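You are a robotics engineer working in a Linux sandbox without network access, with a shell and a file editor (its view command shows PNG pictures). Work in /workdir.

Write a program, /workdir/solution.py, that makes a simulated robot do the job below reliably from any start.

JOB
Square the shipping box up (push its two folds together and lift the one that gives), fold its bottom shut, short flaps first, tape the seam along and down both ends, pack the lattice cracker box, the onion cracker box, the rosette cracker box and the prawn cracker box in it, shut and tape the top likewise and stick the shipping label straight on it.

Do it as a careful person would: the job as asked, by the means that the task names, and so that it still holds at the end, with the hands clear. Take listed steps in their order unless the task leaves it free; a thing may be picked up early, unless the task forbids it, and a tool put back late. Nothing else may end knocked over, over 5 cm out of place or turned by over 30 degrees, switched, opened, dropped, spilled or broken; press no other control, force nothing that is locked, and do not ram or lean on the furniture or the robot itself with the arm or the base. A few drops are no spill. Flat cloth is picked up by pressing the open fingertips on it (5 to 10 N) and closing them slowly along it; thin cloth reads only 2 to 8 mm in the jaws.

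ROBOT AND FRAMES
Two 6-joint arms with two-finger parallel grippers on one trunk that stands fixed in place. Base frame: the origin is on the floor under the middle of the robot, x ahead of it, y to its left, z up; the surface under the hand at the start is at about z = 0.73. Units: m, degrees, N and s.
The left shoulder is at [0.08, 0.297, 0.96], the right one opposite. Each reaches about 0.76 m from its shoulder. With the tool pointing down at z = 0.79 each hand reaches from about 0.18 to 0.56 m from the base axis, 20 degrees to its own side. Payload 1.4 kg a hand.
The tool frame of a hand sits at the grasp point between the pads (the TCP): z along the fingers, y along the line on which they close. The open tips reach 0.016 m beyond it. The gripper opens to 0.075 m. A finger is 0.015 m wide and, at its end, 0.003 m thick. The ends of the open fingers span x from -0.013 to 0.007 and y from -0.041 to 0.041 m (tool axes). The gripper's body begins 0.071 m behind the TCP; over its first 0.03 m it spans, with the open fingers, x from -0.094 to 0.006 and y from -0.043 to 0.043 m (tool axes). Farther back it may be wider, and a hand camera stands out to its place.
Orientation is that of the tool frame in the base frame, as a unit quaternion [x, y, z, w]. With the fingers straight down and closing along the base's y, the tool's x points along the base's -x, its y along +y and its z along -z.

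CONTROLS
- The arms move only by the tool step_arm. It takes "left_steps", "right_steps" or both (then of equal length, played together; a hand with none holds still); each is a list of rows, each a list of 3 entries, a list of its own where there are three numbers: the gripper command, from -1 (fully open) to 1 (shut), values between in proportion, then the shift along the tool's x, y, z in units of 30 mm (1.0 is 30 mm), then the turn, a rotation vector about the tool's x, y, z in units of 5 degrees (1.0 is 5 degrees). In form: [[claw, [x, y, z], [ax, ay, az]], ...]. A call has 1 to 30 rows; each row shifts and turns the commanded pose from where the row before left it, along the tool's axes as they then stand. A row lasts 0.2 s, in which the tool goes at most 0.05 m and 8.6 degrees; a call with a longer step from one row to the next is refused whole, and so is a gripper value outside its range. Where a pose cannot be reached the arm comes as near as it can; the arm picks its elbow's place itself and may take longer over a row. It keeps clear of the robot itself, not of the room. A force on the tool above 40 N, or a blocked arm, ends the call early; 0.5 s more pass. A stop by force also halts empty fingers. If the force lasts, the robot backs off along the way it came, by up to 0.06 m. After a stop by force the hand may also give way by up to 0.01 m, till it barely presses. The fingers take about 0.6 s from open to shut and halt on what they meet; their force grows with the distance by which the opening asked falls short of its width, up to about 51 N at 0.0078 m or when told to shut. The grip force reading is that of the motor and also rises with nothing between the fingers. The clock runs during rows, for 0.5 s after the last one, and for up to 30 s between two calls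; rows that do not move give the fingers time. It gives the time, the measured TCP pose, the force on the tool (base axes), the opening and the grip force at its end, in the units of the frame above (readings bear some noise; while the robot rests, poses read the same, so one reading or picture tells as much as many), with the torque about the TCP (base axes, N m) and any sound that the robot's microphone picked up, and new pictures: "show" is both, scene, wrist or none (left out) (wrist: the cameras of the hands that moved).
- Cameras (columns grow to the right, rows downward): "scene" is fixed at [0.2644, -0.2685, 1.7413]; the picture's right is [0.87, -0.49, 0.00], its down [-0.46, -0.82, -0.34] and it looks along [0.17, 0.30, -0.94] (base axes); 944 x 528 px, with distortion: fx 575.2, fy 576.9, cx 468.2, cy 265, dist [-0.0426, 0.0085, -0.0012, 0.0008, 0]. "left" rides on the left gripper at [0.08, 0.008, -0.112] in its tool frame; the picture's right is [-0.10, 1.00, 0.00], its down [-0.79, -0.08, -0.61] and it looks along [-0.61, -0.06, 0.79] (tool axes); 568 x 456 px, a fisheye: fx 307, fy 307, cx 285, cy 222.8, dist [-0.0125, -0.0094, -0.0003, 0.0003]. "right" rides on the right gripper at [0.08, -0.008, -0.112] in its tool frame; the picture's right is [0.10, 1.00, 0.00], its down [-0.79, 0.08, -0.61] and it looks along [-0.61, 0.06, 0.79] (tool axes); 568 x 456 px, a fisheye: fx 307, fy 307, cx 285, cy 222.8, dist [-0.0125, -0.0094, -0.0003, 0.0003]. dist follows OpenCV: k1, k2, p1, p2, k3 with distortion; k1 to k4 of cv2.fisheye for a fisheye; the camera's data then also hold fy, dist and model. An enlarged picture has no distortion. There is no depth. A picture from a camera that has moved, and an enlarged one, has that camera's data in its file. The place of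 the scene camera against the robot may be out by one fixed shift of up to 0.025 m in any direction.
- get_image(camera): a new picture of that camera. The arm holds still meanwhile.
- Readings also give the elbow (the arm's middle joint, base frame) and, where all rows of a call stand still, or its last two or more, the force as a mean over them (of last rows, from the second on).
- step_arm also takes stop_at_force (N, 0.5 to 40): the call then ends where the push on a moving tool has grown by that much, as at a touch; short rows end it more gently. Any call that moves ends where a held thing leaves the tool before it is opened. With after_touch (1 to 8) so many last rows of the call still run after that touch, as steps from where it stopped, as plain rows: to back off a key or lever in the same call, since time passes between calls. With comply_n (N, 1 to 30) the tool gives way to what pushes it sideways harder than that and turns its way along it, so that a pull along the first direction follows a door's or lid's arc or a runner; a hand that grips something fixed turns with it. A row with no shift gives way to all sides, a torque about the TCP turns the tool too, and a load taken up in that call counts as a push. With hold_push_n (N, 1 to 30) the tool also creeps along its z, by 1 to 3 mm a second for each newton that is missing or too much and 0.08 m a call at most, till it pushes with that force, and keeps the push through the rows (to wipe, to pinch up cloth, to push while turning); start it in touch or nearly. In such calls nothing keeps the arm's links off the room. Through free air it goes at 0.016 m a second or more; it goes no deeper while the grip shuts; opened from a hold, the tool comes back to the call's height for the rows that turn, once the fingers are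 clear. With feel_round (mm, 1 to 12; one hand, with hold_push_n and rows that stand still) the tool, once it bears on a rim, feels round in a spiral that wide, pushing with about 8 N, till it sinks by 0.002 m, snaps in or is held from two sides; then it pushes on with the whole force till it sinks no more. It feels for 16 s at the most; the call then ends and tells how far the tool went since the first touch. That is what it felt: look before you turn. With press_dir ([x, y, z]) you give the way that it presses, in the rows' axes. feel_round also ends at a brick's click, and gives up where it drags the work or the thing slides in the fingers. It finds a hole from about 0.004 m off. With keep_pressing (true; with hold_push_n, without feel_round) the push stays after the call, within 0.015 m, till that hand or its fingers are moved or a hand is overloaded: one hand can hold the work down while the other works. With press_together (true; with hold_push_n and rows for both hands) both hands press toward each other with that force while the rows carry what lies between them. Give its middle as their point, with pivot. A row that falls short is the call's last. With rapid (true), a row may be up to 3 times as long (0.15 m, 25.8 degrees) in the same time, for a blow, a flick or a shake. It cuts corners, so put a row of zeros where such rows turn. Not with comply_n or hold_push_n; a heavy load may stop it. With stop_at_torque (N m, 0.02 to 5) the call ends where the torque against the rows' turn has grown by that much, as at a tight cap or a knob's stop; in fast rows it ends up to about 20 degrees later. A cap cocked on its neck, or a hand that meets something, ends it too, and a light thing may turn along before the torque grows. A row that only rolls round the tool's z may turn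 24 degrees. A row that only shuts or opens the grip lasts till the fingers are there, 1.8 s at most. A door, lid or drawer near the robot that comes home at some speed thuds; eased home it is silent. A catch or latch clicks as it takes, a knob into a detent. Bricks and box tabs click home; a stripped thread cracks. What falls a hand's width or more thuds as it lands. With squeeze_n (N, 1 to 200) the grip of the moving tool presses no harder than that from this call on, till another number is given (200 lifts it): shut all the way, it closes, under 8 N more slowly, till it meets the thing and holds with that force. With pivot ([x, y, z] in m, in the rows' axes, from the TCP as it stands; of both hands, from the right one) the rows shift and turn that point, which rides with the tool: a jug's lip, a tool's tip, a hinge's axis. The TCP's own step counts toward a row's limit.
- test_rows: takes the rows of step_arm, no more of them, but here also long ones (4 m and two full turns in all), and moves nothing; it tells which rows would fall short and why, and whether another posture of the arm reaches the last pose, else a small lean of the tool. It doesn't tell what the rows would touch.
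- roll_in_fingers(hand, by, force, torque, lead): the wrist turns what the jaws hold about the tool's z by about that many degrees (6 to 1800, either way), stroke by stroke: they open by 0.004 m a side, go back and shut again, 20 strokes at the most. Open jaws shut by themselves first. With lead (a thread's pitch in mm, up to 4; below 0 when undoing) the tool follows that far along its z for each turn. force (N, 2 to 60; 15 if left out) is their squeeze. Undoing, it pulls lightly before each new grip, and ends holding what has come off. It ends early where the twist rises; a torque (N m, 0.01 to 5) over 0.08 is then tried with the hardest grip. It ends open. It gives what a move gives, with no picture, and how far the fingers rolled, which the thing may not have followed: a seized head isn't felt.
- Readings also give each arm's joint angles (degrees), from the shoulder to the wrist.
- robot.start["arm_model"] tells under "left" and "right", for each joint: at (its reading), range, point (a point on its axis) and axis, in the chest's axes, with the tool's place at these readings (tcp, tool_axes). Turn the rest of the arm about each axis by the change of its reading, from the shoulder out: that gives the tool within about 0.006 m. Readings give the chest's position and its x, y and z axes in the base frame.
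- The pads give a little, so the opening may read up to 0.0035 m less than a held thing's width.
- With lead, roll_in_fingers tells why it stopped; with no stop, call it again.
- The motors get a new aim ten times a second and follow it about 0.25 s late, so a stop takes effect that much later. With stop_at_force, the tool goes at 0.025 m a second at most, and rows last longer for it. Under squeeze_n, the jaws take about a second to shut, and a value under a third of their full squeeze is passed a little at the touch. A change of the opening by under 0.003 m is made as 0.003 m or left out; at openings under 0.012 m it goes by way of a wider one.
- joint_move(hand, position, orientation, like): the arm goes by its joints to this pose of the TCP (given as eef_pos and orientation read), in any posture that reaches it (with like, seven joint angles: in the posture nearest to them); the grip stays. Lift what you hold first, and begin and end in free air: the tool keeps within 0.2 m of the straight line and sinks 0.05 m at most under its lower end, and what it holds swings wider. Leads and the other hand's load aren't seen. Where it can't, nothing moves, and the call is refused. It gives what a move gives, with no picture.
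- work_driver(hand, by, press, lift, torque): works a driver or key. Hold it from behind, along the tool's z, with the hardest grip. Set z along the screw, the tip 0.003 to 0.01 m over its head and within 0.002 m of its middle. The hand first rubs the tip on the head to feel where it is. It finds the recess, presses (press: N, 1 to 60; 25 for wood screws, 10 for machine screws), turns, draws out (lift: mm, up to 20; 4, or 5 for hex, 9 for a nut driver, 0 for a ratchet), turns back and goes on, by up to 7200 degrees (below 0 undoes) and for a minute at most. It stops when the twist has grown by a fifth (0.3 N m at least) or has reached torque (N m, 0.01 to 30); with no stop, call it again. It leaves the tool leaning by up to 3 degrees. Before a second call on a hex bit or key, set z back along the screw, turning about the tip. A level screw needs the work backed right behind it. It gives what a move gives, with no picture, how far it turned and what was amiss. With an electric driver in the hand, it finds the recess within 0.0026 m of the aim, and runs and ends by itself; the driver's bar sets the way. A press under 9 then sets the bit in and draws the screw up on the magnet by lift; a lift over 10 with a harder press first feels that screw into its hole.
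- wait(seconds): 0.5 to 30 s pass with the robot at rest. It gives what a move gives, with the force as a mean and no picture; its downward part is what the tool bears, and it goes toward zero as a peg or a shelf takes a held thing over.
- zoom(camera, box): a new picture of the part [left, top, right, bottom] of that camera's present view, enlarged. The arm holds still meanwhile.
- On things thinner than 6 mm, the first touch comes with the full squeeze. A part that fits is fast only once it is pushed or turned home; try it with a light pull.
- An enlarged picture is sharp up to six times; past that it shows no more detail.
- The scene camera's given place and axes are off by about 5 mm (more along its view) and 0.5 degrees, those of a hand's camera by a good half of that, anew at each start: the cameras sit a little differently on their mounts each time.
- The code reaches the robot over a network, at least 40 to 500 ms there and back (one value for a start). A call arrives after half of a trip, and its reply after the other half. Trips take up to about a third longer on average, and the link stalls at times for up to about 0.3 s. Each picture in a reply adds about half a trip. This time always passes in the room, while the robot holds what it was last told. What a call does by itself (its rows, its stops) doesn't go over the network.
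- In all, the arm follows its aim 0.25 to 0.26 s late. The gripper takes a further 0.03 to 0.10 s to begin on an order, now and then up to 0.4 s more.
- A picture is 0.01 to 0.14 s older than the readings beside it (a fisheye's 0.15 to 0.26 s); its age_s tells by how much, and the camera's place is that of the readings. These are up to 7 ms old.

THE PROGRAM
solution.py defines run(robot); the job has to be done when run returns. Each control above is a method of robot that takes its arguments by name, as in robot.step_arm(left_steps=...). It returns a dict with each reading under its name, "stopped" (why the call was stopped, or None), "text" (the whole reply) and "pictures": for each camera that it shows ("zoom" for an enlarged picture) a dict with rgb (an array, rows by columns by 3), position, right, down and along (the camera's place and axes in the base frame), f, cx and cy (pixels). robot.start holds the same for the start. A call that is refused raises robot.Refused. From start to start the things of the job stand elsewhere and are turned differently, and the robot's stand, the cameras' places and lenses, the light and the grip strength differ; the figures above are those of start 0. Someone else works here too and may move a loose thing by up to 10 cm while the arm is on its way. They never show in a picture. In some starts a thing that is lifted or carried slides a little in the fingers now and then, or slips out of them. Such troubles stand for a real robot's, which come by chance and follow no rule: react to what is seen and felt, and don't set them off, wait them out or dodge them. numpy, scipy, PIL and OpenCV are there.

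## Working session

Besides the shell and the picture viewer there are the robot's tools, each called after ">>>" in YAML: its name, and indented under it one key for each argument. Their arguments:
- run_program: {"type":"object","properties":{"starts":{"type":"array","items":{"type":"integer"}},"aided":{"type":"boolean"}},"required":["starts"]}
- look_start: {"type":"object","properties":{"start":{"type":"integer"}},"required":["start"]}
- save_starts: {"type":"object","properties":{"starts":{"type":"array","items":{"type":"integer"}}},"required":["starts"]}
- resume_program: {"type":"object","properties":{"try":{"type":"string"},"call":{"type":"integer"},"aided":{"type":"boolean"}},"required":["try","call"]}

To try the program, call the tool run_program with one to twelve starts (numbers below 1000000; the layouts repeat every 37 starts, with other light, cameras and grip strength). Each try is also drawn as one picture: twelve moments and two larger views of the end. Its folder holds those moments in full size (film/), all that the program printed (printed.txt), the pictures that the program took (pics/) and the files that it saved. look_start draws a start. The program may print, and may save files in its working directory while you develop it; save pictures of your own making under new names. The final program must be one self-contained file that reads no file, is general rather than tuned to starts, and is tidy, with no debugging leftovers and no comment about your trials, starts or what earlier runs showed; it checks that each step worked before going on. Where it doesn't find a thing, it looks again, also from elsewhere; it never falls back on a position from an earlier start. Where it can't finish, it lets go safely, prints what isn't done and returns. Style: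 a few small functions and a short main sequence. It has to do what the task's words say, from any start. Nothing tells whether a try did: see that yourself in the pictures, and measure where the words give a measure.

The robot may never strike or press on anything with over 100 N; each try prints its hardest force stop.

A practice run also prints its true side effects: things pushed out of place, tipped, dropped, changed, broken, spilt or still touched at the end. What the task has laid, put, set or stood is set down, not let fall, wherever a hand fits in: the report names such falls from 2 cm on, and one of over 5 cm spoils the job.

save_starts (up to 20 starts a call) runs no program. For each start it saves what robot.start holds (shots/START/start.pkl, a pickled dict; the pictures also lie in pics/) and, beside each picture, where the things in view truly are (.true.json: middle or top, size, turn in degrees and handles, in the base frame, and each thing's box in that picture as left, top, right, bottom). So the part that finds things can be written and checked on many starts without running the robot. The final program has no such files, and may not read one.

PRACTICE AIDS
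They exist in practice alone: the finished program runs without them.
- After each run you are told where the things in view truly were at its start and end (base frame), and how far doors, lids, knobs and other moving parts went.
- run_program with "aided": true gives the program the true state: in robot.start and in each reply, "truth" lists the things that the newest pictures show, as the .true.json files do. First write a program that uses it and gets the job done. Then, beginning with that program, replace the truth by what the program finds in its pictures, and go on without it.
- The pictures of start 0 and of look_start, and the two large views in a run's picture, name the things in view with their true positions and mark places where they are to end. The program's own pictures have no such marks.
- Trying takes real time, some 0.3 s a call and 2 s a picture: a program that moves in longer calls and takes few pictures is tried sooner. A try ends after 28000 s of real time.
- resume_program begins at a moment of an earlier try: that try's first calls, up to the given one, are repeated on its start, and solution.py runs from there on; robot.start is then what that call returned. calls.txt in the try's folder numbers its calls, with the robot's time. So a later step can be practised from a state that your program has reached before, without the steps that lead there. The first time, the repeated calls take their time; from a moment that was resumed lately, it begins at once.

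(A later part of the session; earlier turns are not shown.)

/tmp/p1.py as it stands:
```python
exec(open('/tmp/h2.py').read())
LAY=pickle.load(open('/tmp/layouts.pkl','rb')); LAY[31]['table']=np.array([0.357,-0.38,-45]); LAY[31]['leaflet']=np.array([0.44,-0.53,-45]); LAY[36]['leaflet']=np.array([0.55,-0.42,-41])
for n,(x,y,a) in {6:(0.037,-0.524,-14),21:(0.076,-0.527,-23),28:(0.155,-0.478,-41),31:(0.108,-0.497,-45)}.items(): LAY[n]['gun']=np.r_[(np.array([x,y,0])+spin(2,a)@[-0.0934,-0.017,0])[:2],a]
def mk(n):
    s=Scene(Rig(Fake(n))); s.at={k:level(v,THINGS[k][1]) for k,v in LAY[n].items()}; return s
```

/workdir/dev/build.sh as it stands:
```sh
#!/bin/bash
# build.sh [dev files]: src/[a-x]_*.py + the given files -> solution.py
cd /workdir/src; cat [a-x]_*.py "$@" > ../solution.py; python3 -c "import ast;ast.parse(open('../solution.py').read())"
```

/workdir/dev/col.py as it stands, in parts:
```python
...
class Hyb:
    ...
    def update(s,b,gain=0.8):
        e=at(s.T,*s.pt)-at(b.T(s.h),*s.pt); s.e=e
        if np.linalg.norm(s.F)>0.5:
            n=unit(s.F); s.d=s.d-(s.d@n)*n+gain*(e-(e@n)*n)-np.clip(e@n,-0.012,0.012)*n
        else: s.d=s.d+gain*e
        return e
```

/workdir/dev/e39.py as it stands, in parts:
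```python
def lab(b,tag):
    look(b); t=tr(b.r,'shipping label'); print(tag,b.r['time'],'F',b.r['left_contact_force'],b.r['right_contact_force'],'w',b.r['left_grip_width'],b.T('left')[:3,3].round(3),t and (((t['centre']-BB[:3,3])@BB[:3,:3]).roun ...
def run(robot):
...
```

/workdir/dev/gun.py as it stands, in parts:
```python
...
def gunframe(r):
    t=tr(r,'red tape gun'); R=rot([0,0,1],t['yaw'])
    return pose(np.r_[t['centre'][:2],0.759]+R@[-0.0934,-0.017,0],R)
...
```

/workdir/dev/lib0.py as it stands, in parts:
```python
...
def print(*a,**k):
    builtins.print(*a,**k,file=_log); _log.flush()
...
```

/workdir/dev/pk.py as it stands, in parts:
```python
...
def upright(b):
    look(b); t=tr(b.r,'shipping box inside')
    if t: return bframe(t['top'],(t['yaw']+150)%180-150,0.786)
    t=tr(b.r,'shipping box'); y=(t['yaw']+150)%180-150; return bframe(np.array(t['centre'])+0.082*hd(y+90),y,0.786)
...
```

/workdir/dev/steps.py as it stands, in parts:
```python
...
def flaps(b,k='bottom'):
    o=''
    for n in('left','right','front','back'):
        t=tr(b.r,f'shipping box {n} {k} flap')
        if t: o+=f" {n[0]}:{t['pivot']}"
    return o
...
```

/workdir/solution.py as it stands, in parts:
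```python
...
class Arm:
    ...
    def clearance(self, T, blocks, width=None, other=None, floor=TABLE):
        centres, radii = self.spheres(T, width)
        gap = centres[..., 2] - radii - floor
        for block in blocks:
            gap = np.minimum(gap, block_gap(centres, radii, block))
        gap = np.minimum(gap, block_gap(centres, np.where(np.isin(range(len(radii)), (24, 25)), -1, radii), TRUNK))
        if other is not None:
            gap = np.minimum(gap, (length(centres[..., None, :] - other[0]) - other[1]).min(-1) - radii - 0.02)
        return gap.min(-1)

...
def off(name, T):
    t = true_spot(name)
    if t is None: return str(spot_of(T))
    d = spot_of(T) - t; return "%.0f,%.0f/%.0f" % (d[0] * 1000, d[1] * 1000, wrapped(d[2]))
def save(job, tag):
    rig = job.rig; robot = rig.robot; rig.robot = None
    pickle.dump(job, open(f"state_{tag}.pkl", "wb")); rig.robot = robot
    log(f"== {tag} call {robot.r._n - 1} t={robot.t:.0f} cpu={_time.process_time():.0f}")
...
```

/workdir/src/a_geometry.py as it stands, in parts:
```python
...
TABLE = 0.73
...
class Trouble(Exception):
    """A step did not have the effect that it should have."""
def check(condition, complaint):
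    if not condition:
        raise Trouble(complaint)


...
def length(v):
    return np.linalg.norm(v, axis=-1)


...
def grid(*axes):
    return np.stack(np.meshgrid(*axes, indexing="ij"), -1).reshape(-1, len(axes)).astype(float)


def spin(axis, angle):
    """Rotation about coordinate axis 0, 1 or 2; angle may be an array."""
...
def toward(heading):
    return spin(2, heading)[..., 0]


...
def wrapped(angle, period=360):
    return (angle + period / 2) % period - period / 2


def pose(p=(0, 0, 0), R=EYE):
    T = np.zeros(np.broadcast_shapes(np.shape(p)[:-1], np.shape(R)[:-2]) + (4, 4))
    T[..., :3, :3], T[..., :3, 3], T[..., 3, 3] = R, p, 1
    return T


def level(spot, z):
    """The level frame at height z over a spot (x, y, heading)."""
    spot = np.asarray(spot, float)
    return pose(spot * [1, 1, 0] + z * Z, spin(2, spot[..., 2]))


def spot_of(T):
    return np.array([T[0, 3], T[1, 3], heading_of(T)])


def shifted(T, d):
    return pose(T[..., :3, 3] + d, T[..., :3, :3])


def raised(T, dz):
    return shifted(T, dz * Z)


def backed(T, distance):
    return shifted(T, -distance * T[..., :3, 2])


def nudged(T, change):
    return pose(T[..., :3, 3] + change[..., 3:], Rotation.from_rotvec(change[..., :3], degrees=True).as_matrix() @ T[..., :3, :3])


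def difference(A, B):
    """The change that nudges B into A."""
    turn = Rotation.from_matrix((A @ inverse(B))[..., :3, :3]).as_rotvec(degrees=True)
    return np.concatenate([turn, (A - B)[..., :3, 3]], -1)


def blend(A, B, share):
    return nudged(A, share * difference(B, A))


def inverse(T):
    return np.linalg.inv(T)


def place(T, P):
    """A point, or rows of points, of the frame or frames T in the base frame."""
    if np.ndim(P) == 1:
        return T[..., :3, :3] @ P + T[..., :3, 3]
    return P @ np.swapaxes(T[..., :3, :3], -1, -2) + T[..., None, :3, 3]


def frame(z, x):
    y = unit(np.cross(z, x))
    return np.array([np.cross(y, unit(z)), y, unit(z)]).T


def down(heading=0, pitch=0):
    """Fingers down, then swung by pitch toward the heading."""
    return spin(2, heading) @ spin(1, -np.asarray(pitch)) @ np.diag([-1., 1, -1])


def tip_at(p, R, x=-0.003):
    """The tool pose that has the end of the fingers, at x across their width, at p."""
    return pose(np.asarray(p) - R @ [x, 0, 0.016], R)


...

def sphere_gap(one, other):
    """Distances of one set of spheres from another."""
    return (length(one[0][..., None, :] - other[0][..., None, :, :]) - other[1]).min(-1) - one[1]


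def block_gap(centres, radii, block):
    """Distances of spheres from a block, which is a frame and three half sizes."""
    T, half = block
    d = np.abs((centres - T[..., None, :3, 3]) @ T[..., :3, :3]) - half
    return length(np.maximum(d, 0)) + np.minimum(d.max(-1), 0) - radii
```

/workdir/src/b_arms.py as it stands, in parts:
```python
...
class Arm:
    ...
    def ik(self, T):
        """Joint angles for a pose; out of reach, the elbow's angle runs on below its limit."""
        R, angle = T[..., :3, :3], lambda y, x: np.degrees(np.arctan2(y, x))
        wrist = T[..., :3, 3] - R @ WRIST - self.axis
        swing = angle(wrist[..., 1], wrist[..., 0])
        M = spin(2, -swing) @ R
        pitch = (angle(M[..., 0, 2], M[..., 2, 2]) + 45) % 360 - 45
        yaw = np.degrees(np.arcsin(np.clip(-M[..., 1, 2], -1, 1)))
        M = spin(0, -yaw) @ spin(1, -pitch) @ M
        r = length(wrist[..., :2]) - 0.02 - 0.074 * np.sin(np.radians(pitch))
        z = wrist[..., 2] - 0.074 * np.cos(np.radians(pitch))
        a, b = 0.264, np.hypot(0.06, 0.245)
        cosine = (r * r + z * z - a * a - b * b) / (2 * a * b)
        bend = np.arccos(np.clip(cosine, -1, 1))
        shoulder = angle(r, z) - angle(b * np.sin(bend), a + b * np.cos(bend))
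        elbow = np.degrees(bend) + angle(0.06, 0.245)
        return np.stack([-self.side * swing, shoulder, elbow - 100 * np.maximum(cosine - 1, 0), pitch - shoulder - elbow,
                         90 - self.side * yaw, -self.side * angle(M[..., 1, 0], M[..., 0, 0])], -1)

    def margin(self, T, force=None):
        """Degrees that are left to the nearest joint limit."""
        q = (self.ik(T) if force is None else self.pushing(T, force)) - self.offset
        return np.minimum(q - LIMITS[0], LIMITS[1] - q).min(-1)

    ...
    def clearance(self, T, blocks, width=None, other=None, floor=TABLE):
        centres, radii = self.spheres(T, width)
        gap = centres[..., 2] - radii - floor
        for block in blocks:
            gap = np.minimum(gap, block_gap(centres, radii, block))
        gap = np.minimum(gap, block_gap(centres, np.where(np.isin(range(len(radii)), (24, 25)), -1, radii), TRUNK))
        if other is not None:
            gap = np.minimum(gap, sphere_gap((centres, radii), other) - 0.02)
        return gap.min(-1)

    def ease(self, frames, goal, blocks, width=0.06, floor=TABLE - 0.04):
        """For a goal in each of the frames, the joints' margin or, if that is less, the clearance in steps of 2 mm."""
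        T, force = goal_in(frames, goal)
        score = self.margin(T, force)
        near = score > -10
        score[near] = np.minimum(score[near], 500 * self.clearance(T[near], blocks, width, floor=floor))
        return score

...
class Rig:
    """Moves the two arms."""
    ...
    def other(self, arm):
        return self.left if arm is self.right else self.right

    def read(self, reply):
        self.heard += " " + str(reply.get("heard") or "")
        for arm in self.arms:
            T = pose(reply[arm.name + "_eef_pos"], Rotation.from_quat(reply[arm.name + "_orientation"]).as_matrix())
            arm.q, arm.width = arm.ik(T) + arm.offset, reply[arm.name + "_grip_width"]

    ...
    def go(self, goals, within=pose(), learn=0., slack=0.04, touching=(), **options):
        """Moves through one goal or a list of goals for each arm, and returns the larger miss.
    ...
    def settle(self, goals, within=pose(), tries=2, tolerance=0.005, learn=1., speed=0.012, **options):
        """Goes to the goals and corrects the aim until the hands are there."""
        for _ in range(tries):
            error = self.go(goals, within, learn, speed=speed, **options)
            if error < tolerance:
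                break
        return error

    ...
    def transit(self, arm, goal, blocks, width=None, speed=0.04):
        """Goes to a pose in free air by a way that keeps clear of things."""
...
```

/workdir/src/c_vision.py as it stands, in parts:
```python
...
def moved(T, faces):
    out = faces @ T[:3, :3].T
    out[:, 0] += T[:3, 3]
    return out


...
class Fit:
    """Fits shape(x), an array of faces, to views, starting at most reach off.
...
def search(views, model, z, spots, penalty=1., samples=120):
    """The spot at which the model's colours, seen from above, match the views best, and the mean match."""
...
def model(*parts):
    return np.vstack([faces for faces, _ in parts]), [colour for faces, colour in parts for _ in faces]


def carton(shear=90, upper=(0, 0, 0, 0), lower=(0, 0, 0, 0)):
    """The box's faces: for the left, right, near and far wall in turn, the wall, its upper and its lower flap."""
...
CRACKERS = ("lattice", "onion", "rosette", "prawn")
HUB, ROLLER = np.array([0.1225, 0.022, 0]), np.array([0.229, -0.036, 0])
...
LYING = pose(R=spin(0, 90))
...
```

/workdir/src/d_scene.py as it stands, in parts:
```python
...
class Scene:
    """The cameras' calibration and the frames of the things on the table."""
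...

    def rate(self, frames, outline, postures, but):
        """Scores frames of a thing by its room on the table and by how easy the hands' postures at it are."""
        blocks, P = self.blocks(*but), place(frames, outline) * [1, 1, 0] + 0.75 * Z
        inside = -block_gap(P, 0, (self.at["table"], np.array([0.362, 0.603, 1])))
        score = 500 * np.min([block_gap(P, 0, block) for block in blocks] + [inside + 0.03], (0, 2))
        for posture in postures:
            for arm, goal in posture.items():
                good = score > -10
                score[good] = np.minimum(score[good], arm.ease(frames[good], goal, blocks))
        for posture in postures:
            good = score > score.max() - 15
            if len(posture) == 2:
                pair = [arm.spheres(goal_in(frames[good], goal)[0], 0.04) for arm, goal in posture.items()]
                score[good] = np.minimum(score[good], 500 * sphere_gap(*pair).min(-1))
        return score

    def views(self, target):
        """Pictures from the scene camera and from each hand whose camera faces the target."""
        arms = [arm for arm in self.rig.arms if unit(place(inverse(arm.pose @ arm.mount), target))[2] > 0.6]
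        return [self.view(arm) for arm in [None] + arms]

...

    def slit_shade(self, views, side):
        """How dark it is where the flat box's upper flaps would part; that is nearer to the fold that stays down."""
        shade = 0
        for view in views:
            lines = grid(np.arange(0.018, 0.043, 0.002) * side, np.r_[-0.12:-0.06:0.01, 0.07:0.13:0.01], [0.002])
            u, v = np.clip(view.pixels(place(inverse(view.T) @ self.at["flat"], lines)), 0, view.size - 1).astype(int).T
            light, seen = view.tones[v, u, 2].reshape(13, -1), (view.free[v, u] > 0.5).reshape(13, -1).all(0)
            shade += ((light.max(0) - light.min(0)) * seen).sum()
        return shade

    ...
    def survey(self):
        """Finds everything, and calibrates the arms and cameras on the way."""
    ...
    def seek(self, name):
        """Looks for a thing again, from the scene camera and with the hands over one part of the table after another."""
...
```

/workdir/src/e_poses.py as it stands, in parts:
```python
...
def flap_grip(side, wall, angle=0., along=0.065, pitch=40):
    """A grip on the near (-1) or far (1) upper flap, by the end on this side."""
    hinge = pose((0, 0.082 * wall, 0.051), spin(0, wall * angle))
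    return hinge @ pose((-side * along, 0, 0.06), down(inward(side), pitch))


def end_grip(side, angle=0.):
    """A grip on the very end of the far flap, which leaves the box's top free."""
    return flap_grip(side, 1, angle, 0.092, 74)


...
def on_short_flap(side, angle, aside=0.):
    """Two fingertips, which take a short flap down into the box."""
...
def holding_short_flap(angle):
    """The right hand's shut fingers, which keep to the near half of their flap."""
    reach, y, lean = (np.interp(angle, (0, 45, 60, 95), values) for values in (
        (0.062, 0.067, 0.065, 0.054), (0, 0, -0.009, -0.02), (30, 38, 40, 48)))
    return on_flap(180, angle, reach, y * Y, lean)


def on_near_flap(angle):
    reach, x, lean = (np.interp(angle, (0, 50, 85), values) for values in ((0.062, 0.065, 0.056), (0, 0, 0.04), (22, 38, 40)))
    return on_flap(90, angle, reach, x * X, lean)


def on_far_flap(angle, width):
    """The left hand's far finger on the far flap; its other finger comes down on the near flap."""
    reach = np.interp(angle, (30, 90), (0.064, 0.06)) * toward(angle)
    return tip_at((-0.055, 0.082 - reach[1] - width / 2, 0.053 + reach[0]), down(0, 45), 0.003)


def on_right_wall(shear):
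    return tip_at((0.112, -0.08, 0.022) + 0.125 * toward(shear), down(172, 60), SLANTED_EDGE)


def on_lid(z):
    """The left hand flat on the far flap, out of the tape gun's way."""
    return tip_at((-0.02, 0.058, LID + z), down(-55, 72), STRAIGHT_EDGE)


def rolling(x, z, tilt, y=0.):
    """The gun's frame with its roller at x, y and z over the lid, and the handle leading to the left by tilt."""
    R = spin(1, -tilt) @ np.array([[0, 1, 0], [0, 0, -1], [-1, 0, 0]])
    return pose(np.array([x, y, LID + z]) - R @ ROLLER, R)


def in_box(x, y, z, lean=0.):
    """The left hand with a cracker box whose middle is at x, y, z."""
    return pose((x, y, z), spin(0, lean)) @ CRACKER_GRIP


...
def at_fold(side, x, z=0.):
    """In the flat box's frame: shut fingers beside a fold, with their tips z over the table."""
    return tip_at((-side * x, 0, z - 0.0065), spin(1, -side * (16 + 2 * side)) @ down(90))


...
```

```bash
cd /workdir; python3 - <<'E'
s=open('src/d_scene.py').read()
a=s.index('    def rate('); b=s.index('    def views(')
s=s[:a]+'''    def rate(self, frames, outline, goals, but=()):
        """Scores frames of a thing by its room on the table and by how easy the hands' goals at it are."""
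        blocks, P = self.blocks(*but), place(frames, outline) * [1, 1, 0] + 0.75 * Z
        inside = -block_gap(P, 0, (self.at["table"], np.array([0.362, 0.603, 1])))
        score = 500 * np.min([block_gap(P, 0, block) for block in blocks] + [inside + 0.03], (0, 2))
        for arm, goal in goals:
            good = score > -10
            score[good] = np.minimum(score[good], arm.ease(frames[good], goal, blocks))
        return score

'''+s[b:]
open('src/d_scene.py','w').write(s)
s=open('src/a_geometry.py').read()
a=s.index('def sphere_gap('); b=s.index('def block_gap(')
open('src/a_geometry.py','w').write(s[:a]+s[b:])
s=open('src/b_arms.py').read()
open('src/b_arms.py','w').write(s.replace('sphere_gap((centres, radii), other) - 0.02)','(length(centres[..., None, :] - other[0]) - other[1]).min(-1) - radii - 0.02)'))
E
cat > src/f_box.py <<'E'

# ---------------------------------------------------------------- the shipping box

FOOTPRINT = grid((-0.11, -0.04, 0.04, 0.11), (-0.08, 0, 0.08), [0])
LEFT, RIGHT, NEAR, FAR = range(4)


def skew(shear, wall):
    """From the middle of a sheared box to the frame that fits its near (-1) or far (1) wall."""
    return pose(0.081 * wall * (toward(shear) - Y))


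def best_frame(scene, z, liked, turns, goals, outline=FOOTPRINT, but=()):
    """A frame for the box at which the goals are easy, as near to the liked spot as may be, and its score."""
    spots = grid(np.arange(0.26, 0.6, 0.012), np.arange(-0.34, 0.12, 0.012), liked[2] + np.array(turns))
    frames = level(spots, z)
    score = scene.rate(frames, outline, goals, but + ("box", "flat"))
    best = (np.minimum(score, 14) - length((spots - liked) * [25, 25, 0.12])).argmax()
    return frames[best], score[best]


class Box:
    """The opened box: the frame of its middle, its shear, and the angles of its upper and lower flaps."""

    def __init__(self, scene, T, shear):
        self.scene, self.rig, self.T, self.shear = scene, scene.rig, T, shear
        self.upper, self.lower = np.zeros((2, 4))
        self.grip = None
        scene.box = self

    def wall(self, wall):
        return self.T @ skew(self.shear, wall)

    def faces(self):
        return carton(self.shear, self.upper, self.lower)

    def blocks(self):
        return [(pose(middle, frame(np.cross(a, b), a)), np.array([length(a), length(b), 0.002]))
                for middle, a, b in moved(self.T, self.faces())]

    def look(self, reach=0.015, shear=2, bend=5):
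        """Corrects the frame, the shear and the upper flaps from pictures; returns how far the box is from where it was."""
        views, before = self.scene.views(self.T[:3, 3]), self.T
        for lost in (False, True):
            if lost:
                spots = grid(*[np.arange(-0.13, 0.13, 0.013)] * 2, range(-40, 41, 8)) + self.T[:3, 3] * [1, 1, 0]
                spot, _ = search(views, model((moved(pose(R=self.T[:3, :3]), self.faces()), "card")), self.T[2, 3], spots)
                self.T, reach = level(spot, self.T[2, 3]) @ pose(R=self.T[:3, :3]), 0.02
            near = self.wall(-1)
            fit = Fit(lambda x: moved(nudged(near, x[:6]) @ skew(x[6], 1), carton(x[6], x[7:], self.lower)), ["card"] * 12,
                      np.r_[np.zeros(6), self.shear, self.upper],
                      np.r_[1, 1, 400 * reach, reach, reach, 0.003, shear, np.broadcast_to(bend, 4)], views, reach)
            if fit.share > 0.5:
                self.shear, self.upper = fit.x[6], fit.x[7:]
                self.T = nudged(near, fit.x[:6] * [0, 0, 1, 1, 1, 0]) @ skew(self.shear, 1)
                return length(self.T[:3, 3] - before[:3, 3])
        raise Trouble("the box is not where it should be")

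    def take(self, arm, wall, grip):
        """Grips the near or far upper flap; grip gives the hand's pose for the flap's angle."""
        def goal():
            return self.wall(wall) @ grip(self.upper[FAR if wall > 0 else NEAR])

        for _ in range(4):
            self.scene.transit(arm, raised(backed(goal(), 0.07), 0.03), 0.06)
            if self.look() > 0.02:
                continue
            self.rig.settle({arm: raised(backed(goal(), 0.045), 0.012)}, tries=1)
            self.rig.settle({arm: goal()})
            self.rig.grip(arm, 0, 4, squeeze_n=200)
            if arm.width > 0.001:
                return self.hold(arm, wall)
            self.leave(arm)
        raise Trouble("the %s hand got no grip on the flap" % arm.name)

    def hold(self, arm, wall):
        self.grip = arm, wall, inverse(self.wall(wall)) @ arm.pose

    def leave(self, arm):
        self.rig.grip(arm, 0.052, 2)
        self.rig.go({arm: [backed(arm.pose, 0.06), raised(backed(arm.pose, 0.08), 0.035)]})

    def carry(self, goal, lift=0.006):
        """Takes the box by the flap that is held to a new frame, with its lowest edge lift above the table."""
        arm, wall, grip = self.grip
        grip, faces = skew(self.shear, wall) @ grip, self.faces()
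        corners = (grid([1], (-1, 1), (-1, 1)) @ faces).reshape(-1, 3)
        way = [blend(self.T, goal, share) for share in np.linspace(0, 1, 7)]
        way = [raised(B, TABLE + lift - place(B, corners)[:, 2].min()) for B in way]
        arm.carry(None, 1.2, inverse(grip)[:3, 3])
        for stage in (way[:3], way[3:5], way[5:]):
            self.rig.go({arm: [B @ grip for B in stage]}, learn=0.6, speed=0.015, turn=5)
        arm.carry(None)
        self.rig.settle({arm: goal @ grip}, learn=0.6)
        check(arm.width > 0.001, "the box slipped out of the %s hand" % arm.name)
        self.T = raised(goal, 0)


# ---------------------------------------------------------------- squaring up

def unfold(scene):
    """Pushes the flat box's two folds together and lifts the right one, so that the box stays a little open."""
    rig, (left, right) = scene.rig, scene.rig.arms
    pin, pusher = at_fold(1, 0.214), at_fold(-1, 0.22)
    for _ in range(3):
        F = scene.at["flat"]
        scene.transit(left, F @ raised(pin, 0.05), 0)
        scene.transit(right, F @ raised(pusher, 0.05), 0)
        if scene.recheck("flat") < 0.02:
            break
    F = scene.at["flat"]
    rig.settle({left: raised(pin, 0.02), right: raised(pusher, 0.02)}, F)
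    rig.go({left: raised(pin, -0.014), right: raised(pusher, -0.014)}, F, speed=0.015)
    pin, pusher = (pose((inverse(F) @ arm.pose)[:3, 3], T[:3, :3]) for arm, T in ((left, pin), (right, pusher)))

    def push(stages):
        """Stages are the force and the height of the right hand; returns how far that is from where it landed."""
        rig.go({left: [(pin, 0.9 * max(force, 3) * X - 6 * Z) for force, _ in stages],
                right: [(shifted(pusher, (x + 0.016 * (force == 0), 0, z)), -force * X) for force, z in stages]}, F, speed=0.01)
        return (inverse(F) @ right.pose - pusher)[[0, 2], 3]

    x = 0
    rig.go({left: [(pin, -6 * Z), (pin, 3 * X - 6 * Z)], right: [raised(pusher, 0.008), shifted(pusher, (-0.075, 0, 0.006))]}, F, speed=0.012)
    x, bias = (inverse(F) @ right.pose - pusher)[[0, 2], 3] - [0, 0.006]
    for height in (0.007, 0.005, 0.009, 0.003, 0.006, 0.008):
        for _ in range(4):
            reached, z = push([(0, height - bias), (4, height - bias)])
            bias += z - height
            if abs(z - height) < 0.001:
                break
        x = reached
        if x - push([(10, height), (12, height + 0.025), (26, height + 0.03), (24, height + 0.07)])[0] > 0.025:
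            break
        push([(12, height), (0, height)])
    else:
        raise Trouble("the flat box would not open")
    arc = [shifted(pusher, (x - 0.162, 0, 0) + 0.162 * toward(angle)[[0, 2, 1]]) for angle in (55, 80, 60, 45, 28)]
    rig.go({left: (pin, 4 * X - 6 * Z), right: [(T, -4 * X) for T in arc[:2]] + arc[2:]}, F, speed=0.015)
    rig.go({left: [pin, shifted(pin, (-0.02, 0, 0.1))], right: shifted(arc[-1], (0.03, 0, 0.05))}, F, speed=0.015)
    near = scene.at.pop("flat") @ pose((-0.02, 0, 0)) @ LYING @ skew(2, -1)
    box = Box(scene, near @ skew(25, 1), 25)
    box.look(0.02, 10, 2)
    check(box.shear > 10, "the box fell flat again")
    return box


def stand_up(box):
    """Takes the lying box by the flap on top and stands it on its top flaps."""
    scene, rig, left = box.scene, box.rig, box.rig.left
    grip = flap_grip(1, 1, 0, 0.04)
    goal, _ = best_frame(scene, STANDING, (0.44, -0.08, -70), range(-30, 61, 10),
                         [(left, skew(42, 1) @ grip), (left, skew(42, -1) @ flap_grip(1, -1))], FOOTPRINT @ [X, toward(42), Z])
    slanted = pose((0, 0.082, 0.131), spin(0, -33)) @ pose((0, -0.082, -0.131)) @ grip
    before = shifted(slanted, (0, 0.008, 0.045))
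    for _ in range(3):
        scene.transit(left, raised(box.wall(1) @ before, 0.05), 0.064)
        if box.look(0.015, 4, 2) < 0.02:
            break
    for T in (before, slanted):
        rig.settle({left: T}, box.wall(1))
    left.jaws = 0
    rig.go({left: shifted(slanted, 0.005 * Y)}, box.wall(1), hold=5, squeeze_n=6)
    rig.go({left: shifted(slanted, (-0.03, 0.12, -0.02))}, box.wall(1), speed=0.012)
    rig.grip(left, 0, squeeze_n=200)
    check(left.width > 0.001, "the left hand got no grip on the flap")
    box.shear, box.grip = 42, (left, 1, grip)
    box.T = left.pose @ inverse(skew(42, 1) @ grip)
    box.carry(goal, 0.03)
    box.leave(left)
    box.look(0.02, 10)


def square(box):
    """Bends the walls' creases well past square, so that they spring back to it."""
    rig, (left, right), B = box.rig, box.rig.arms, box.wall(-1)
    held, start = inverse(B) @ left.pose, shifted(on_right_wall(box.shear), 0.05 * X)
    lifted = [raised(on_right_wall(shear), 0.025) for shear in (60, 90, 110, 130, 115, 95, 75, 91)]
    box.scene.transit(right, B @ raised(start, 0.025), 0)
    rig.settle({left: raised(held, 0.025)}, B)
    rig.go({right: lifted[:3]}, B, speed=0.015)
    rig.settle({left: raised(held, 0.025), right: lifted[3]}, B)
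    rig.go({left: raised(held, 0.025), right: lifted[4:]}, B, speed=0.015)
    rig.settle({left: raised(held, -0.003), right: on_right_wall(91)}, B)
    rig.go({right: shifted(on_right_wall(91), 0.05 * X)}, B)
    box.shear, box.T = 80, B @ skew(80, 1)
    box.look(0.015, 8)
    check(box.shear > 62, "the box did not stay square")
E
cat > src/g_fold.py <<'E'


# ---------------------------------------------------------------- folding

def short_flap_spot(box, first, but=()):
    """Where the short flaps are best folded, beginning with the arm first."""
    second = box.rig.other(first)
    goals = [(second, flap_grip(second.side, -1)), (first, end_grip(first.side))] + [(box.rig.left, end_grip(1, angle)) for angle in (0, 58)]
    for arm in box.rig.arms:
        goals += [(arm, on_short_flap(arm.side, 0)), (arm, (on_short_flap(arm.side, 60), 4 * arm.side * X - 6 * Z))]
    goals += [(arm, (on_short_flap(arm.side, 165), -4 * arm.side * X)) for arm in box.rig.arms if arm.side > 0 or arm is first]
    z = STANDING if first.side < 0 else UPRIGHT
    return best_frame(box.scene, z, (0.45, -0.08, -85), range(-21, 22, 7), goals, but=but)


def bend_short_flap(box, arm, aside=0.):
    """Bends a short flap far down into the box, so that it springs back to level."""
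    rig, (other, wall, _), side = box.rig, box.grip, arm.side
    B, e, flap = box.wall(wall), side * X, LEFT if side > 0 else RIGHT
    held = inverse(B) @ other.pose

    def on(angle):
        return on_short_flap(side, angle, aside)

    box.scene.transit(arm, B @ shifted(on(0), -0.06 * e), 0.062)
    rig.go({arm: shifted(on(0), -0.02 * e)}, B, speed=0.015)
    for angle, tries in ((0, 1), (15, 3), (30, 3), (45, 3), (60, 1), (80, 1)):
        rig.settle({arm: on(angle), other: held}, B, tries, slack=0.04 if angle < 70 else 0.027)
    for _ in range(2):
        rig.go({arm: [on(110), (on(140), -2 * e), (on(166), -4 * e)], other: [held, (held, 2 * e), (held, 4 * e)]}, B, speed=0.012)
        for _ in range(5):
            deep = shifted(on(166), (inverse(B) @ other.pose - held)[:3, 3] * [1, 1, 0])
            if (inverse(B) @ arm.pose - deep)[:3, 3] @ e < 0.002:
                break
            rig.go({arm: (deep, -4 * e), other: (held, 4 * e)}, B, 1, 0.03)
        rig.go({arm: [on(140), on(110), on(80), on(50), raised(on(30), 0.02)], other: held}, B, speed=0.02)
        box.shear, box.T, box.upper[flap] = 90, B, 88
        box.look(0.012, 3, np.where(np.arange(4) == flap, 15, 4))
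        if box.upper[flap] > 78:
            return rig.go({arm: shifted(on(30), -0.05 * e + 0.02 * Z)}, B)
    raise Trouble("a short flap would not stay down")


def trap_short_flap(box):
    """Holds the right flap down on the load while the far flap swings over it."""
    rig, (left, right), B = box.rig, box.rig.arms, box.T
    held = inverse(B) @ left.pose @ inverse(end_grip(1))
    box.scene.transit(right, B @ shifted(holding_short_flap(0), 0.04 * X), 0)
    for angle in (0, 15, 30, 45, 60, 80, 97):
        rig.settle({right: holding_short_flap(angle), left: held @ end_grip(1)}, B)
    for angle in (20, 40, 60):
        rig.settle({right: holding_short_flap(97), left: held @ end_grip(1, angle)}, B)
    rig.go({right: [holding_short_flap(80), holding_short_flap(50), shifted(holding_short_flap(30), (0.05, 0, 0.01))]}, B, speed=0.015)
    box.upper[[RIGHT, FAR]] = 86, 58


def fold_short_flaps(box, first):
    """Each short flap is pushed against a hold on the long flap that keeps the box square."""
    second, empty = box.rig.other(first), first.side < 0
    box.take(second, -1, lambda angle: flap_grip(second.side, -1, angle))
    box.carry(short_flap_spot(box, first)[0] @ skew(box.shear, 1))
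    box.look()
    if empty:
        square(box)
    bend_short_flap(box, first, -0.022)
    box.take(first, 1, lambda angle: end_grip(first.side, angle))
    box.leave(second)
    if empty:
        bend_short_flap(box, second)
        box.take(second, 1, lambda angle: end_grip(1, angle))
        box.leave(first)
        held = box.rig.left.pose @ inverse(end_grip(1, box.upper[FAR]))
        for angle in (20, 40, 60):
            box.rig.settle({second: end_grip(1, angle)}, held)
        box.upper[FAR] = 58
    else:
        trap_short_flap(box)
    box.look()
    check(box.upper[[LEFT, RIGHT]].min() > 75 and box.upper[FAR] > 40, "the short flaps are not under the far flap")
    box.hold(box.rig.left, 1)


def taping_spot(box, z, more=(), but=()):
    left, right = box.rig.arms
    gunner = with_gun(copy.copy(right), TAPING_GRIP)
    goals = [(left, end_grip(1, 58)), (left, end_grip(1, 28)), (right, on_near_flap(0)), (right, (on_near_flap(90), -11 * Z)),
             (left, on_far_flap(15, 0.06)), (left, (on_far_flap(88, 0.044), -12 * Z)), (left, (on_lid(0), -14 * Z))]
    goals += [(gunner, (rolling(x, height, tilt) @ TAPING_GRIP, np.array(force))) for x, height, tilt, force in (
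        (0.145, -0.05, -15, (0, 0, 0)), (0.14, 0.03, -15, (0, 0, 0)), (0, 0.012, 0, (0, 0, -7)), (-0.09, 0.012, 50, (0, 0, -5)),
        (-0.15, -0.055, 50, (0, 0, 0)), (-0.125, -0.055, 32, (4, 0, 0)))]
    return best_frame(box.scene, z, (0.47, -0.12, -40), range(-24, 19, 6), goals + list(more), but=but + ("gun",))


def fold_long_flaps(box, spot):
    """Turns the box by its far flap, folds the near flap and ends with the left hand pressing on both."""
    scene, rig, (left, right) = box.scene, box.rig, box.rig.arms
    scene.transit(right, pose((0.3, -0.36, 0.98), down(20, 30)))
    box.carry(spot, 0.003)
    box.look()
    B = box.T
    held = inverse(B) @ left.pose @ inverse(end_grip(1, 58))
    scene.transit(right, B @ shifted(on_near_flap(0), -0.035 * Y), 0.06)
    for near, far in ((0, 58), (15, 58), (30, 58), (42, 45), (56, 28), (72, 28), (88, 28)):
        force = min(7, near / 2) * spin(0, -near) @ Y
        rig.settle({right: (on_near_flap(near), force), left: (held @ end_grip(1, far), -0.8 * force[1] * Y)}, B, 4, 0.004, slack=0.03)
    rig.settle({right: (on_near_flap(90), -11 * Z)}, B, learn=0.7, touching=[right])
    box.leave(left)
    box.upper[[NEAR, FAR]] = 88, 27
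    box.look(bend=(2, 2, 8, 8))
    check(box.upper[NEAR] > 70, "the near flap did not go down")
    B = box.T
    scene.transit(left, B @ raised(on_far_flap(15, 0.06), 0.045), 0.06)
    for angle, width in ((15, 0.06), (32, 0.06), (48, 0.05), (64, 0.044), (80, 0.044)):
        left.jaws = width
        rig.settle({left: on_far_flap(angle, width)}, B, slack=0.027)
    rig.settle({left: (on_far_flap(88, 0.044), -12 * Z)}, B, learn=0.5, touching=[left])
    T = inverse(B) @ right.pose
    rig.go({right: [T, raised(T, 0.03), shifted(T, (0, -0.06, 0.07))]}, B, speed=0.02)
    box.upper[:] = 90
    box.look(bend=(1, 1, 8, 8))
    check(box.upper.min() > 72, "the long flaps are not held down")


def with_gun(arm, grip):
    T = inverse(grip)
    arm.carry([[*place(T, HUB), 0.055], [*place(T, ROLLER), 0.022], [*place(T, -0.05 * X), 0.02]], 5, place(T, 0.11 * X), place(T, ROLLER))
    return arm
E
python3 - <<'E'
s=open('/workdir/src/d_scene.py').read()
s=s.replace('''    def slit_shade(''','''    def recheck(self, name):
        """Looks at a thing again before it is touched, and returns how far it is from where it was."""
        before = self.at[name]
        views = self.views(before[:3, 3])
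        near = grid(*[np.linspace(-1, 1, 5)] * 3) * [0.015, 0.015, 8] + spot_of(before)
        around = grid(*[np.arange(-0.13, 0.13, 0.013)] * 2, range(-180, 180, 12)) + spot_of(before)
        self.find(name, views, near) or self.find(name, views, around) or self.seek(name)
        change = difference(self.at[name], before)
        return length(change[3:]) + length(change[:3]) / 600

    def slit_shade(''')
open('/workdir/src/d_scene.py','w').write(s)
E
cat > src/y_dev.py <<'E'
import builtins, pickle, time as _time, traceback, io, glob
np.set_printoptions(precision=3, suppress=True, linewidth=220)
_log = open("log.txt", "w")
def log(*a, **k):
    builtins.print(*a, **k, file=_log); _log.flush()
TRUTH = {}
class Spy:
    def __init__(s, robot):
        s.r, s.start, s.Refused, s.t = robot, robot.start, robot.Refused, 0; s.note(robot.start); SPY[:] = [s]
    def note(s, r):
        for t in r.get("truth", []): TRUTH[t["name"]] = dict(t, when=s.r._n)
        s.t = r.get("time", s.t); s.last = r if "left_contact_force" in r else getattr(s, "last", None)
        if r.get("stopped"): log("  STOP", s.r._n - 1, r["stopped"][:110])
        if r.get("heard"): log(" <%s>" % r["heard"], end="")
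        for l in r["text"].split("\n"):
            if "out of reach" in l: log("  SHORT", s.r._n - 1, l[:10], l[l.find(":"):][:130])
        return r
    def __getattr__(s, name):
        return lambda **k: s.note(getattr(s.r, name)(**k))
SPY = []
def now(): return "#%d" % (SPY[0].r._n - 1)
def fresh(name):
    t = TRUTH.get(name); return t if t and t["when"] >= SPY[0].r._n - 3 else None
def true_spot(name):
    if name == "flat":
        i = TRUTH.get("shipping box inside"); return i and np.r_[(np.array(i["top"]) + 0.08 * toward(i["yaw"]) + 0.045 * toward(i["yaw"] + 90))[:2], i["yaw"]]
    t = TRUTH.get(dict(label="shipping label", gun="red tape gun").get(name, name + " cracker box"))
    if not t: return None
    if name == "gun": return np.r_[(np.array(t["centre"]) + spin(2, t["yaw"]) @ [-0.0934, -0.017, 0])[:2], t["yaw"]]
    return np.r_[t["centre"][:2], t["yaw"] + 90 * (name == "label")]
def off(name, T):
    t = true_spot(name)
    if t is None: return str(spot_of(T))
    d = spot_of(T) - t; return "%.0f,%.0f/%.0f" % (d[0] * 1000, d[1] * 1000, wrapped(d[2]))
def ints(v): return ",".join("-" if x is None else "%.0f" % x for x in v)
def sp(T): s = spot_of(T); return "(%.3f,%.3f,%.0f)" % tuple(s)
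def box_truth(box):
    end = "top" if box.lower[0] > 45 else "bottom"; faces = moved(box.T, box.faces()); ang, errs = [None] * 4, []
    hinges = faces[1::3, 0] - faces[1::3, 2]
    for n in ("left", "right", "front", "back"):
        t = fresh("shipping box %s %s flap" % (n, end))
        if t:
            cand = (0, 1) if n in ("left", "right") else (2, 3); k = min(cand, key=lambda k: length(hinges[k] - t["pivot"])); ang[k] = t["now"]
            errs.append((k, hinges[k] - t["pivot"], wrapped(np.degrees(np.arctan2(*faces[3 * k + 1, 1][1::-1]) - np.arctan2(t["axis"][1], t["axis"][0])), 180)))
    w = [t["now"] if n != "back" else 180 - t["now"] for n in ("left", "right", "back") for t in [fresh("shipping box %s wall" % n)] if t]
    e = np.mean([e[1] for e in errs], 0) * 1000 if errs else [None] * 3; y = [e[2] for e in errs if e[0] > 1]
    return "true sh %s [%s] err %s/%s" % (ints(w[:1]), ints(ang), ints(e), ints(y[:1]))
class _P(pickle.Pickler):
    def persistent_id(s, o):
        if isinstance(o, Spy): return "robot"
        if isinstance(o, type) and globals().get(o.__name__) is o: return o.__name__
def _make(cls): return cls.__new__(cls)
def save(scene, tag):
    objs = dict(scene=scene, rig=scene.rig, left=scene.rig.left, right=scene.rig.right, box=scene.box)
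    def enc(v):
        for k, o in objs.items():
            if o is not None and v is o: return "@" + k
        return type(v)(map(enc, v)) if isinstance(v, (tuple, list)) else v
    n = SPY[0].r._n - 1
    pickle.dump({k: {a: enc(v) for a, v in vars(o).items() if a != "robot"} for k, o in objs.items() if o}, open(f"state_{tag}.pkl", "wb"))
    log(f"\n== {tag} call {n} t={SPY[0].t:.0f} cpu={_time.process_time():.0f}")
def restore(robot, data):
    objs = {k: _make(c) for k, c in dict(scene=Scene, rig=Rig, left=Arm, right=Arm, box=Box).items() if k in data}
    def dec(v):
        return objs[v[1:]] if isinstance(v, str) and v[:1] == "@" else type(v)(map(dec, v)) if isinstance(v, (tuple, list)) else v
    for k, o in objs.items(): vars(o).update({a: dec(v) for a, v in data[k].items()})
    objs["rig"].robot = Spy(robot); return objs["scene"]
_find = Scene.find
def find(s, name, views, spots=None):
    ok = _find(s, name, views, spots); log(" find", name, len(views), ok and off(name, s.at[name]), end=";"); return ok
Scene.find = find
_Fit = Fit.__init__
def _init(s, *a, **k): _Fit(s, *a, **k); LAST[:] = [s]
LAST = []; Fit.__init__ = _init
_look = Box.look
def look(s, *a, **k):
    guess = copy.copy(s); name = traceback.extract_stack()[-2].name; ok = False
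    try: d = _look(s, *a, **k); ok = True; return d
    finally:
        log("\n look", now(), name, sp(s.T), "mv %.0f" % (length(s.T[:3, 3] - guess.T[:3, 3]) * 1000), "sh %.0f [%s]" % (s.shear, ints(s.upper)), "%.2f/%d/%d" % (LAST[0].share, LAST[0].hits.sum(), len(LAST[0].views)), box_truth(s), "" if ok else "FAILED", end="")
        pickle.dump(dict(T=guess.T, shear=guess.shear, upper=guess.upper, lower=guess.lower, a=a, k=k, truth={n: t for n in TRUTH for t in [fresh(n)] if t},
                         views=[(v.T, v.spread, np.packbits(v.free > 0.5), v.tag) for v in LAST[0].views]), open("look_%s.pkl" % now()[1:], "wb"))
Box.look = look
_view = Scene.view
def view(s, arm=None, *a, **k):
    v = _view(s, arm, *a, **k); name = arm.name if arm else "scene"; v.tag = (SPY[0].r._n - 1, name, s.tone.get(name, 0.)); return v
Scene.view = view
_best = best_frame
def best_frame(*a, **k):
    T, score = _best(*a, **k); log("\n spot", traceback.extract_stack()[-2].name, sp(T), "%.0f" % score, end=""); return T, score
E
cat > src/z_test2.py <<'E'
def run(robot):
    scene = Scene(Rig(Spy(robot))); rig = scene.rig
    try:
        scene.survey(); log("\n", [(n, off(n, T)) for n, T in scene.at.items()]); save(scene, "survey")
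        box = unfold(scene); save(scene, "open")
        stand_up(box); save(scene, "stand")
        fold_short_flaps(box, rig.right); save(scene, "short")
        fold_long_flaps(box, taping_spot(box, STANDING)[0]); save(scene, "long")
    except Exception: log("\n", now(), traceback.format_exc()[-500:]); scene.view()
E
dev/build.sh y_dev.py z_test2.py; cd /tmp; cat > p4.py <<'E'
exec(open('/tmp/p1.py').read())
for n in(25,0,3,13,29,32):
    s=mk(n); box=Box(s,level((0.45,-0.08,-85),STANDING),90); t=time.time()
    for T,sc in (short_flap_spot(box,s.rig.right),taping_spot(box,STANDING),short_flap_spot(box,s.rig.left,CRACKERS),taping_spot(box,UPRIGHT,(),CRACKERS)): print(spot_of(T),round(sc),end=' ')
    F=s.at['flat']; print('fold',[round(float(a.ease(F[None],at_fold(a.side,0.22),s.blocks('flat','box'),0)[0])) for a in s.rig.arms],round(time.time()-t,1))
E
python3 p4.py
```

```text
[  0.452  -0.064 -92.   ] 14 [  0.5    -0.124 -46.   ] 17 [  0.452  -0.076 -85.   ] 16 [  0.5    -0.124 -46.   ] 17 fold [16, 3] 1.9
[  0.44   -0.076 -92.   ] 14 [  0.44   -0.124 -40.   ] 17 [  0.452  -0.124 -85.   ] 16 [  0.452  -0.136 -46.   ] 14 fold [-2, 20] 4.1
[  0.44   -0.076 -92.   ] 14 [  0.464  -0.124 -40.   ] 17 [  0.452  -0.076 -85.   ] 19 [  0.464  -0.124 -40.   ] 15 fold [-2, -71] 2.7
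[  0.44   -0.112 -99.   ] 14 [  0.464  -0.124 -40.   ] 24 [  0.452  -0.076 -85.   ] 19 [  0.464  -0.124 -40.   ] 15 fold [-2, 20] 2.7
[  0.452  -0.064 -92.   ] 14 [  0.5    -0.124 -46.   ] 19 [  0.452  -0.076 -85.   ] 18 [  0.5    -0.124 -40.   ] 14 fold [11, -3] 1.9
[  0.44   -0.076 -92.   ] 14 [  0.464  -0.124 -40.   ] 24 [  0.428  -0.088 -85.   ] 14 [  0.464  -0.124 -40.   ] 15 fold [-2, -1] 3.5
```

```bash
cd /tmp; cat > p5.py <<'E'
exec(open('/tmp/p1.py').read())
def at_fold(side,x,y,tilt,roll): return tip_at((-side*x,y,-0.0065),spin(0,tilt)@spin(1,-side*(16+2*side))@down(roll))
for n in range(37):
    s=mk(n); F=s.at['flat']; o=f'{n} {spot_of(F).round(2)}'; bl=s.blocks('flat','gun' if n not in(6,21,28,31) else '')
    for a in s.rig.arms:
        P=grid((0,-0.03,0.03),(0,-15,15,30),(90,-90)); T=np.array([F@at_fold(a.side,0.22,*p) for p in P])
        m=a.margin(T,-a.side*0*X+a.side*12*F[:3,0]); c=500*a.clearance(T,bl,0,floor=0); sc=np.minimum(m,c); i=(np.minimum(sc,12)-np.abs(P[:,1])/10-np.abs(P[:,0])*30-(P[:,2]<0)).argmax()
        o+=f' | {m[0]:.0f},{c[0]:.0f} {P[i]} {m[i]:.0f},{c[i]:.0f}'
    L=s.rig.left; W=F@pose((-0.02,0,0))@LYING@skew(2,-1)@skew(22,1)@skew(22,1); o+=' | grip'
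    for al,ps in((0.04,40),(0.07,55),(0.0,25)):
        g=flap_grip(1,1,0,al,ps); sl=pose((0,0.082,0.131),spin(0,-33))@pose((0,-0.082,-0.131))@g; T=np.array([W@sl,W@shifted(sl,(0,0.008,0.045)),W@shifted(sl,(-0.03,0.12,-0.02))])
        o+=f' {L.margin(T).min():.0f},{500*L.clearance(T,bl,0.064,floor=0.72).min():.0f}'
    print(o)
E
python3 p5.py
```

```text
0 [  0.4   -0.12 -90.  ] | 60,-2 [ 0. 15. 90.] 59,9 | 47,80 [ 0.  0. 90.] 47,80 | grip 33,-24 6,-28 42,-27
1 [  0.35  -0.17 -70.  ] | 47,16 [ 0.  0. 90.] 47,16 | 27,56 [ 0.  0. 90.] 27,56 | grip 33,-24 37,-29 -38,-27
2 [  0.5   -0.17 -90.  ] | 21,-2 [-0.03 30.   90.  ] 67,8 | 22,86 [ 0.  0. 90.] 22,86 | grip 44,9 21,13 47,8
3 [  0.52  -0.13 -70.  ] | 61,-2 [-0.03 15.   90.  ] 64,12 | -70,17 [-0.03 15.   90.  ] 15,34 | grip 48,13 32,13 2,13
4 [  0.44  -0.14 -75.  ] | 66,8 [-0.03  0.   90.  ] 61,12 | 19,100 [ 0.  0. 90.] 19,100 | grip 44,-15 25,-21 30,-10
5 [  0.49  -0.16 -72.  ] | 63,-2 [-0.03 30.   90.  ] 53,6 | -43,73 [ 0. 15. 90.] 19,75 | grip 46,6 35,3 -24,-2
6 [   0.26   -0.28 -164.  ] | -192,9 [ -0.03  30.   -90.  ] -25,-9 | -0,-6 [ 0.  0. 90.] -0,-6 | grip 12,13 -18,13 24,-12
7 [   0.42   -0.11 -126.  ] | -64,4 [-0.03 15.   90.  ] 25,-3 | 31,23 [ 0.  0. 90.] 31,23 | grip 11,4 20,8 20,-13
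8 [  0.53  -0.18 -61.  ] | 54,9 [-0.03  0.   90.  ] 50,15 | -110,23 [-0.03 30.   90.  ] 5,65 | grip -17,-5 47,12 -106,2
9 [   0.44   -0.25 -108.  ] | -47,5 [-0.03 30.   90.  ] 62,11 | 45,-16 [-0.03 15.   90.  ] 48,23 | grip 38,-5 21,10 56,-14
10 [  0.35  -0.21 -78.  ] | 61,4 [ 0.03  0.   90.  ] 65,7 | 30,26 [ 0.  0. 90.] 30,26 | grip 38,-24 36,-28 -33,-27
11 [  0.45  -0.24 -75.  ] | 60,17 [ 0.  0. 90.] 60,17 | -16,66 [ 0. 15. 90.] 27,81 | grip 29,-12 44,-15 -66,-4
12 [ 0.51 -0.1   3.  ] | -42,31 [  0.   0. -90.] 39,33 | -240,-47 [ -0.03  15.   -90.  ] -206,-46 | grip -319,-42 -245,-9 -392,-18
13 [  0.5   -0.17 -90.  ] | 21,-2 [ 0.03 15.   90.  ] 39,3 | 22,86 [ 0.  0. 90.] 22,86 | grip 44,9 21,13 47,8
14 [  0.48  -0.11 -87.  ] | 47,-2 [-0.03 30.   90.  ] 52,14 | 29,67 [ 0.  0. 90.] 29,67 | grip 36,-1 11,3 48,3
15 [  0.48  -0.08 -88.  ] | 50,5 [ 0. 15. 90.] 64,16 | 35,71 [ 0.  0. 90.] 35,71 | grip 30,-4 5,-1 48,-1
16 [   0.41   -0.15 -100.  ] | 44,-4 [ 0. 15. 90.] 63,10 | 52,63 [ 0.  0. 90.] 52,63 | grip 29,-20 5,-16 50,-27
17 [  0.5   -0.17 -90.  ] | 21,-4 [-0.03 15.   90.  ] 61,2 | 22,87 [ 0.  0. 90.] 22,87 | grip 44,9 21,6 47,8
18 [   0.35   -0.21 -105.  ] | 43,12 [ 0.  0. 90.] 43,12 | 52,40 [ 0.  0. 90.] 52,40 | grip 34,-24 11,-29 49,-27
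19 [  0.4  -0.2 -81. ] | 67,2 [-0.03 15.   90.  ] 56,12 | 26,98 [ 0.  0. 90.] 26,98 | grip 45,-24 30,-30 8,-27
20 [  0.45  -0.17 -90.  ] | 46,-2 [-0.03 15.   90.  ] 69,19 | 33,86 [ 0.  0. 90.] 33,86 | grip 43,-13 18,-7 46,-11
21 [   0.35   -0.31 -133.  ] | -132,-2 [-0.03 30.   90.  ] 21,-2 | 39,0 [-0.03 15.   90.  ] 17,8 | grip 34,-5 28,13 44,-27
22 [   0.39   -0.2  -110.  ] | 2,4 [-0.03  0.   90.  ] 28,9 | 55,28 [ 0.  0. 90.] 55,28 | grip 28,-21 9,-6 53,-27
23 [   0.31   -0.26 -135.  ] | -81,-4 [-0.03 15.   90.  ] 13,-3 | 22,-1 [  0.03 -15.    90.  ] 44,21 | grip 23,-20 17,3 37,-27
24 [  0.44  -0.15 -87.  ] | 60,1 [-0.03 15.   90.  ] 60,13 | 34,81 [ 0.  0. 90.] 34,81 | grip 42,-18 16,-15 42,-17
25 [  0.48  -0.16 -96.  ] | 15,18 [ 0.  0. 90.] 15,18 | 37,105 [ 0.  0. 90.] 37,105 | grip 35,2 15,11 54,-1
26 [  0.51  -0.15 -98.  ] | -34,-2 [-0.03 15.   90.  ] 45,-0 | 34,72 [ 0.  0. 90.] 34,72 | grip 35,13 17,10 56,12
27 [   0.41   -0.15 -100.  ] | 40,-2 [ 0. 15. 90.] 63,12 | 52,67 [ 0.  0. 90.] 52,67 | grip 29,-20 6,-12 51,-27
28 [   0.4    -0.27 -157.  ] | -268,-2 [ -0.03  30.   -90.  ] -70,-7 | 12,-6 [ 0.03 15.   90.  ] 5,4 | grip 5,13 -31,4 19,13
29 [  0.51  -0.2  -88.  ] | 12,11 [ 0.  0. 90.] 12,11 | -2,87 [-0.03  0.   90.  ] 18,95 | grip 52,13 29,13 25,13
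30 [  0.5  -0.1 -73. ] | 64,11 [ 0.  0. 90.] 64,11 | -35,25 [ 0. 15. 90.] 28,35 | grip 49,6 23,3 38,13
31 [   0.27   -0.25 -131.  ] | -33,-3 [ 0. 15. 90.] 32,2 | 20,-6 [ 0.03  0.   90.  ] 26,-5 | grip 20,-25 7,-21 41,-27
32 [  0.45  -0.12 -90.  ] | 53,-2 [ 0. 15. 90.] 65,9 | 39,84 [ 0.  0. 90.] 39,84 | grip 34,-14 8,-8 47,-11
33 [   0.47   -0.16 -106.  ] | -33,17 [ 0. 15. 90.] 31,16 | 52,81 [ 0.  0. 90.] 52,81 | grip 27,4 11,13 49,-5
34 [   0.4    -0.28 -151.  ] | -249,4 [ -0.03  30.   -90.  ] -47,-8 | 21,-3 [  0.03 -15.    90.  ] 43,13 | grip 15,13 -8,13 25,13
35 [   0.51   -0.17 -124.  ] | -155,-2 [-0.03 30.   90.  ] -16,-13 | 61,71 [ 0.  0. 90.] 61,71 | grip 32,13 25,13 38,13
36 [   0.28   -0.22 -148.  ] | -101,13 [ 0. 30. 90.] 19,4 | -1,-6 [ 0.  0. 90.] -1,-6 | grip 21,-8 13,13 23,-27
```

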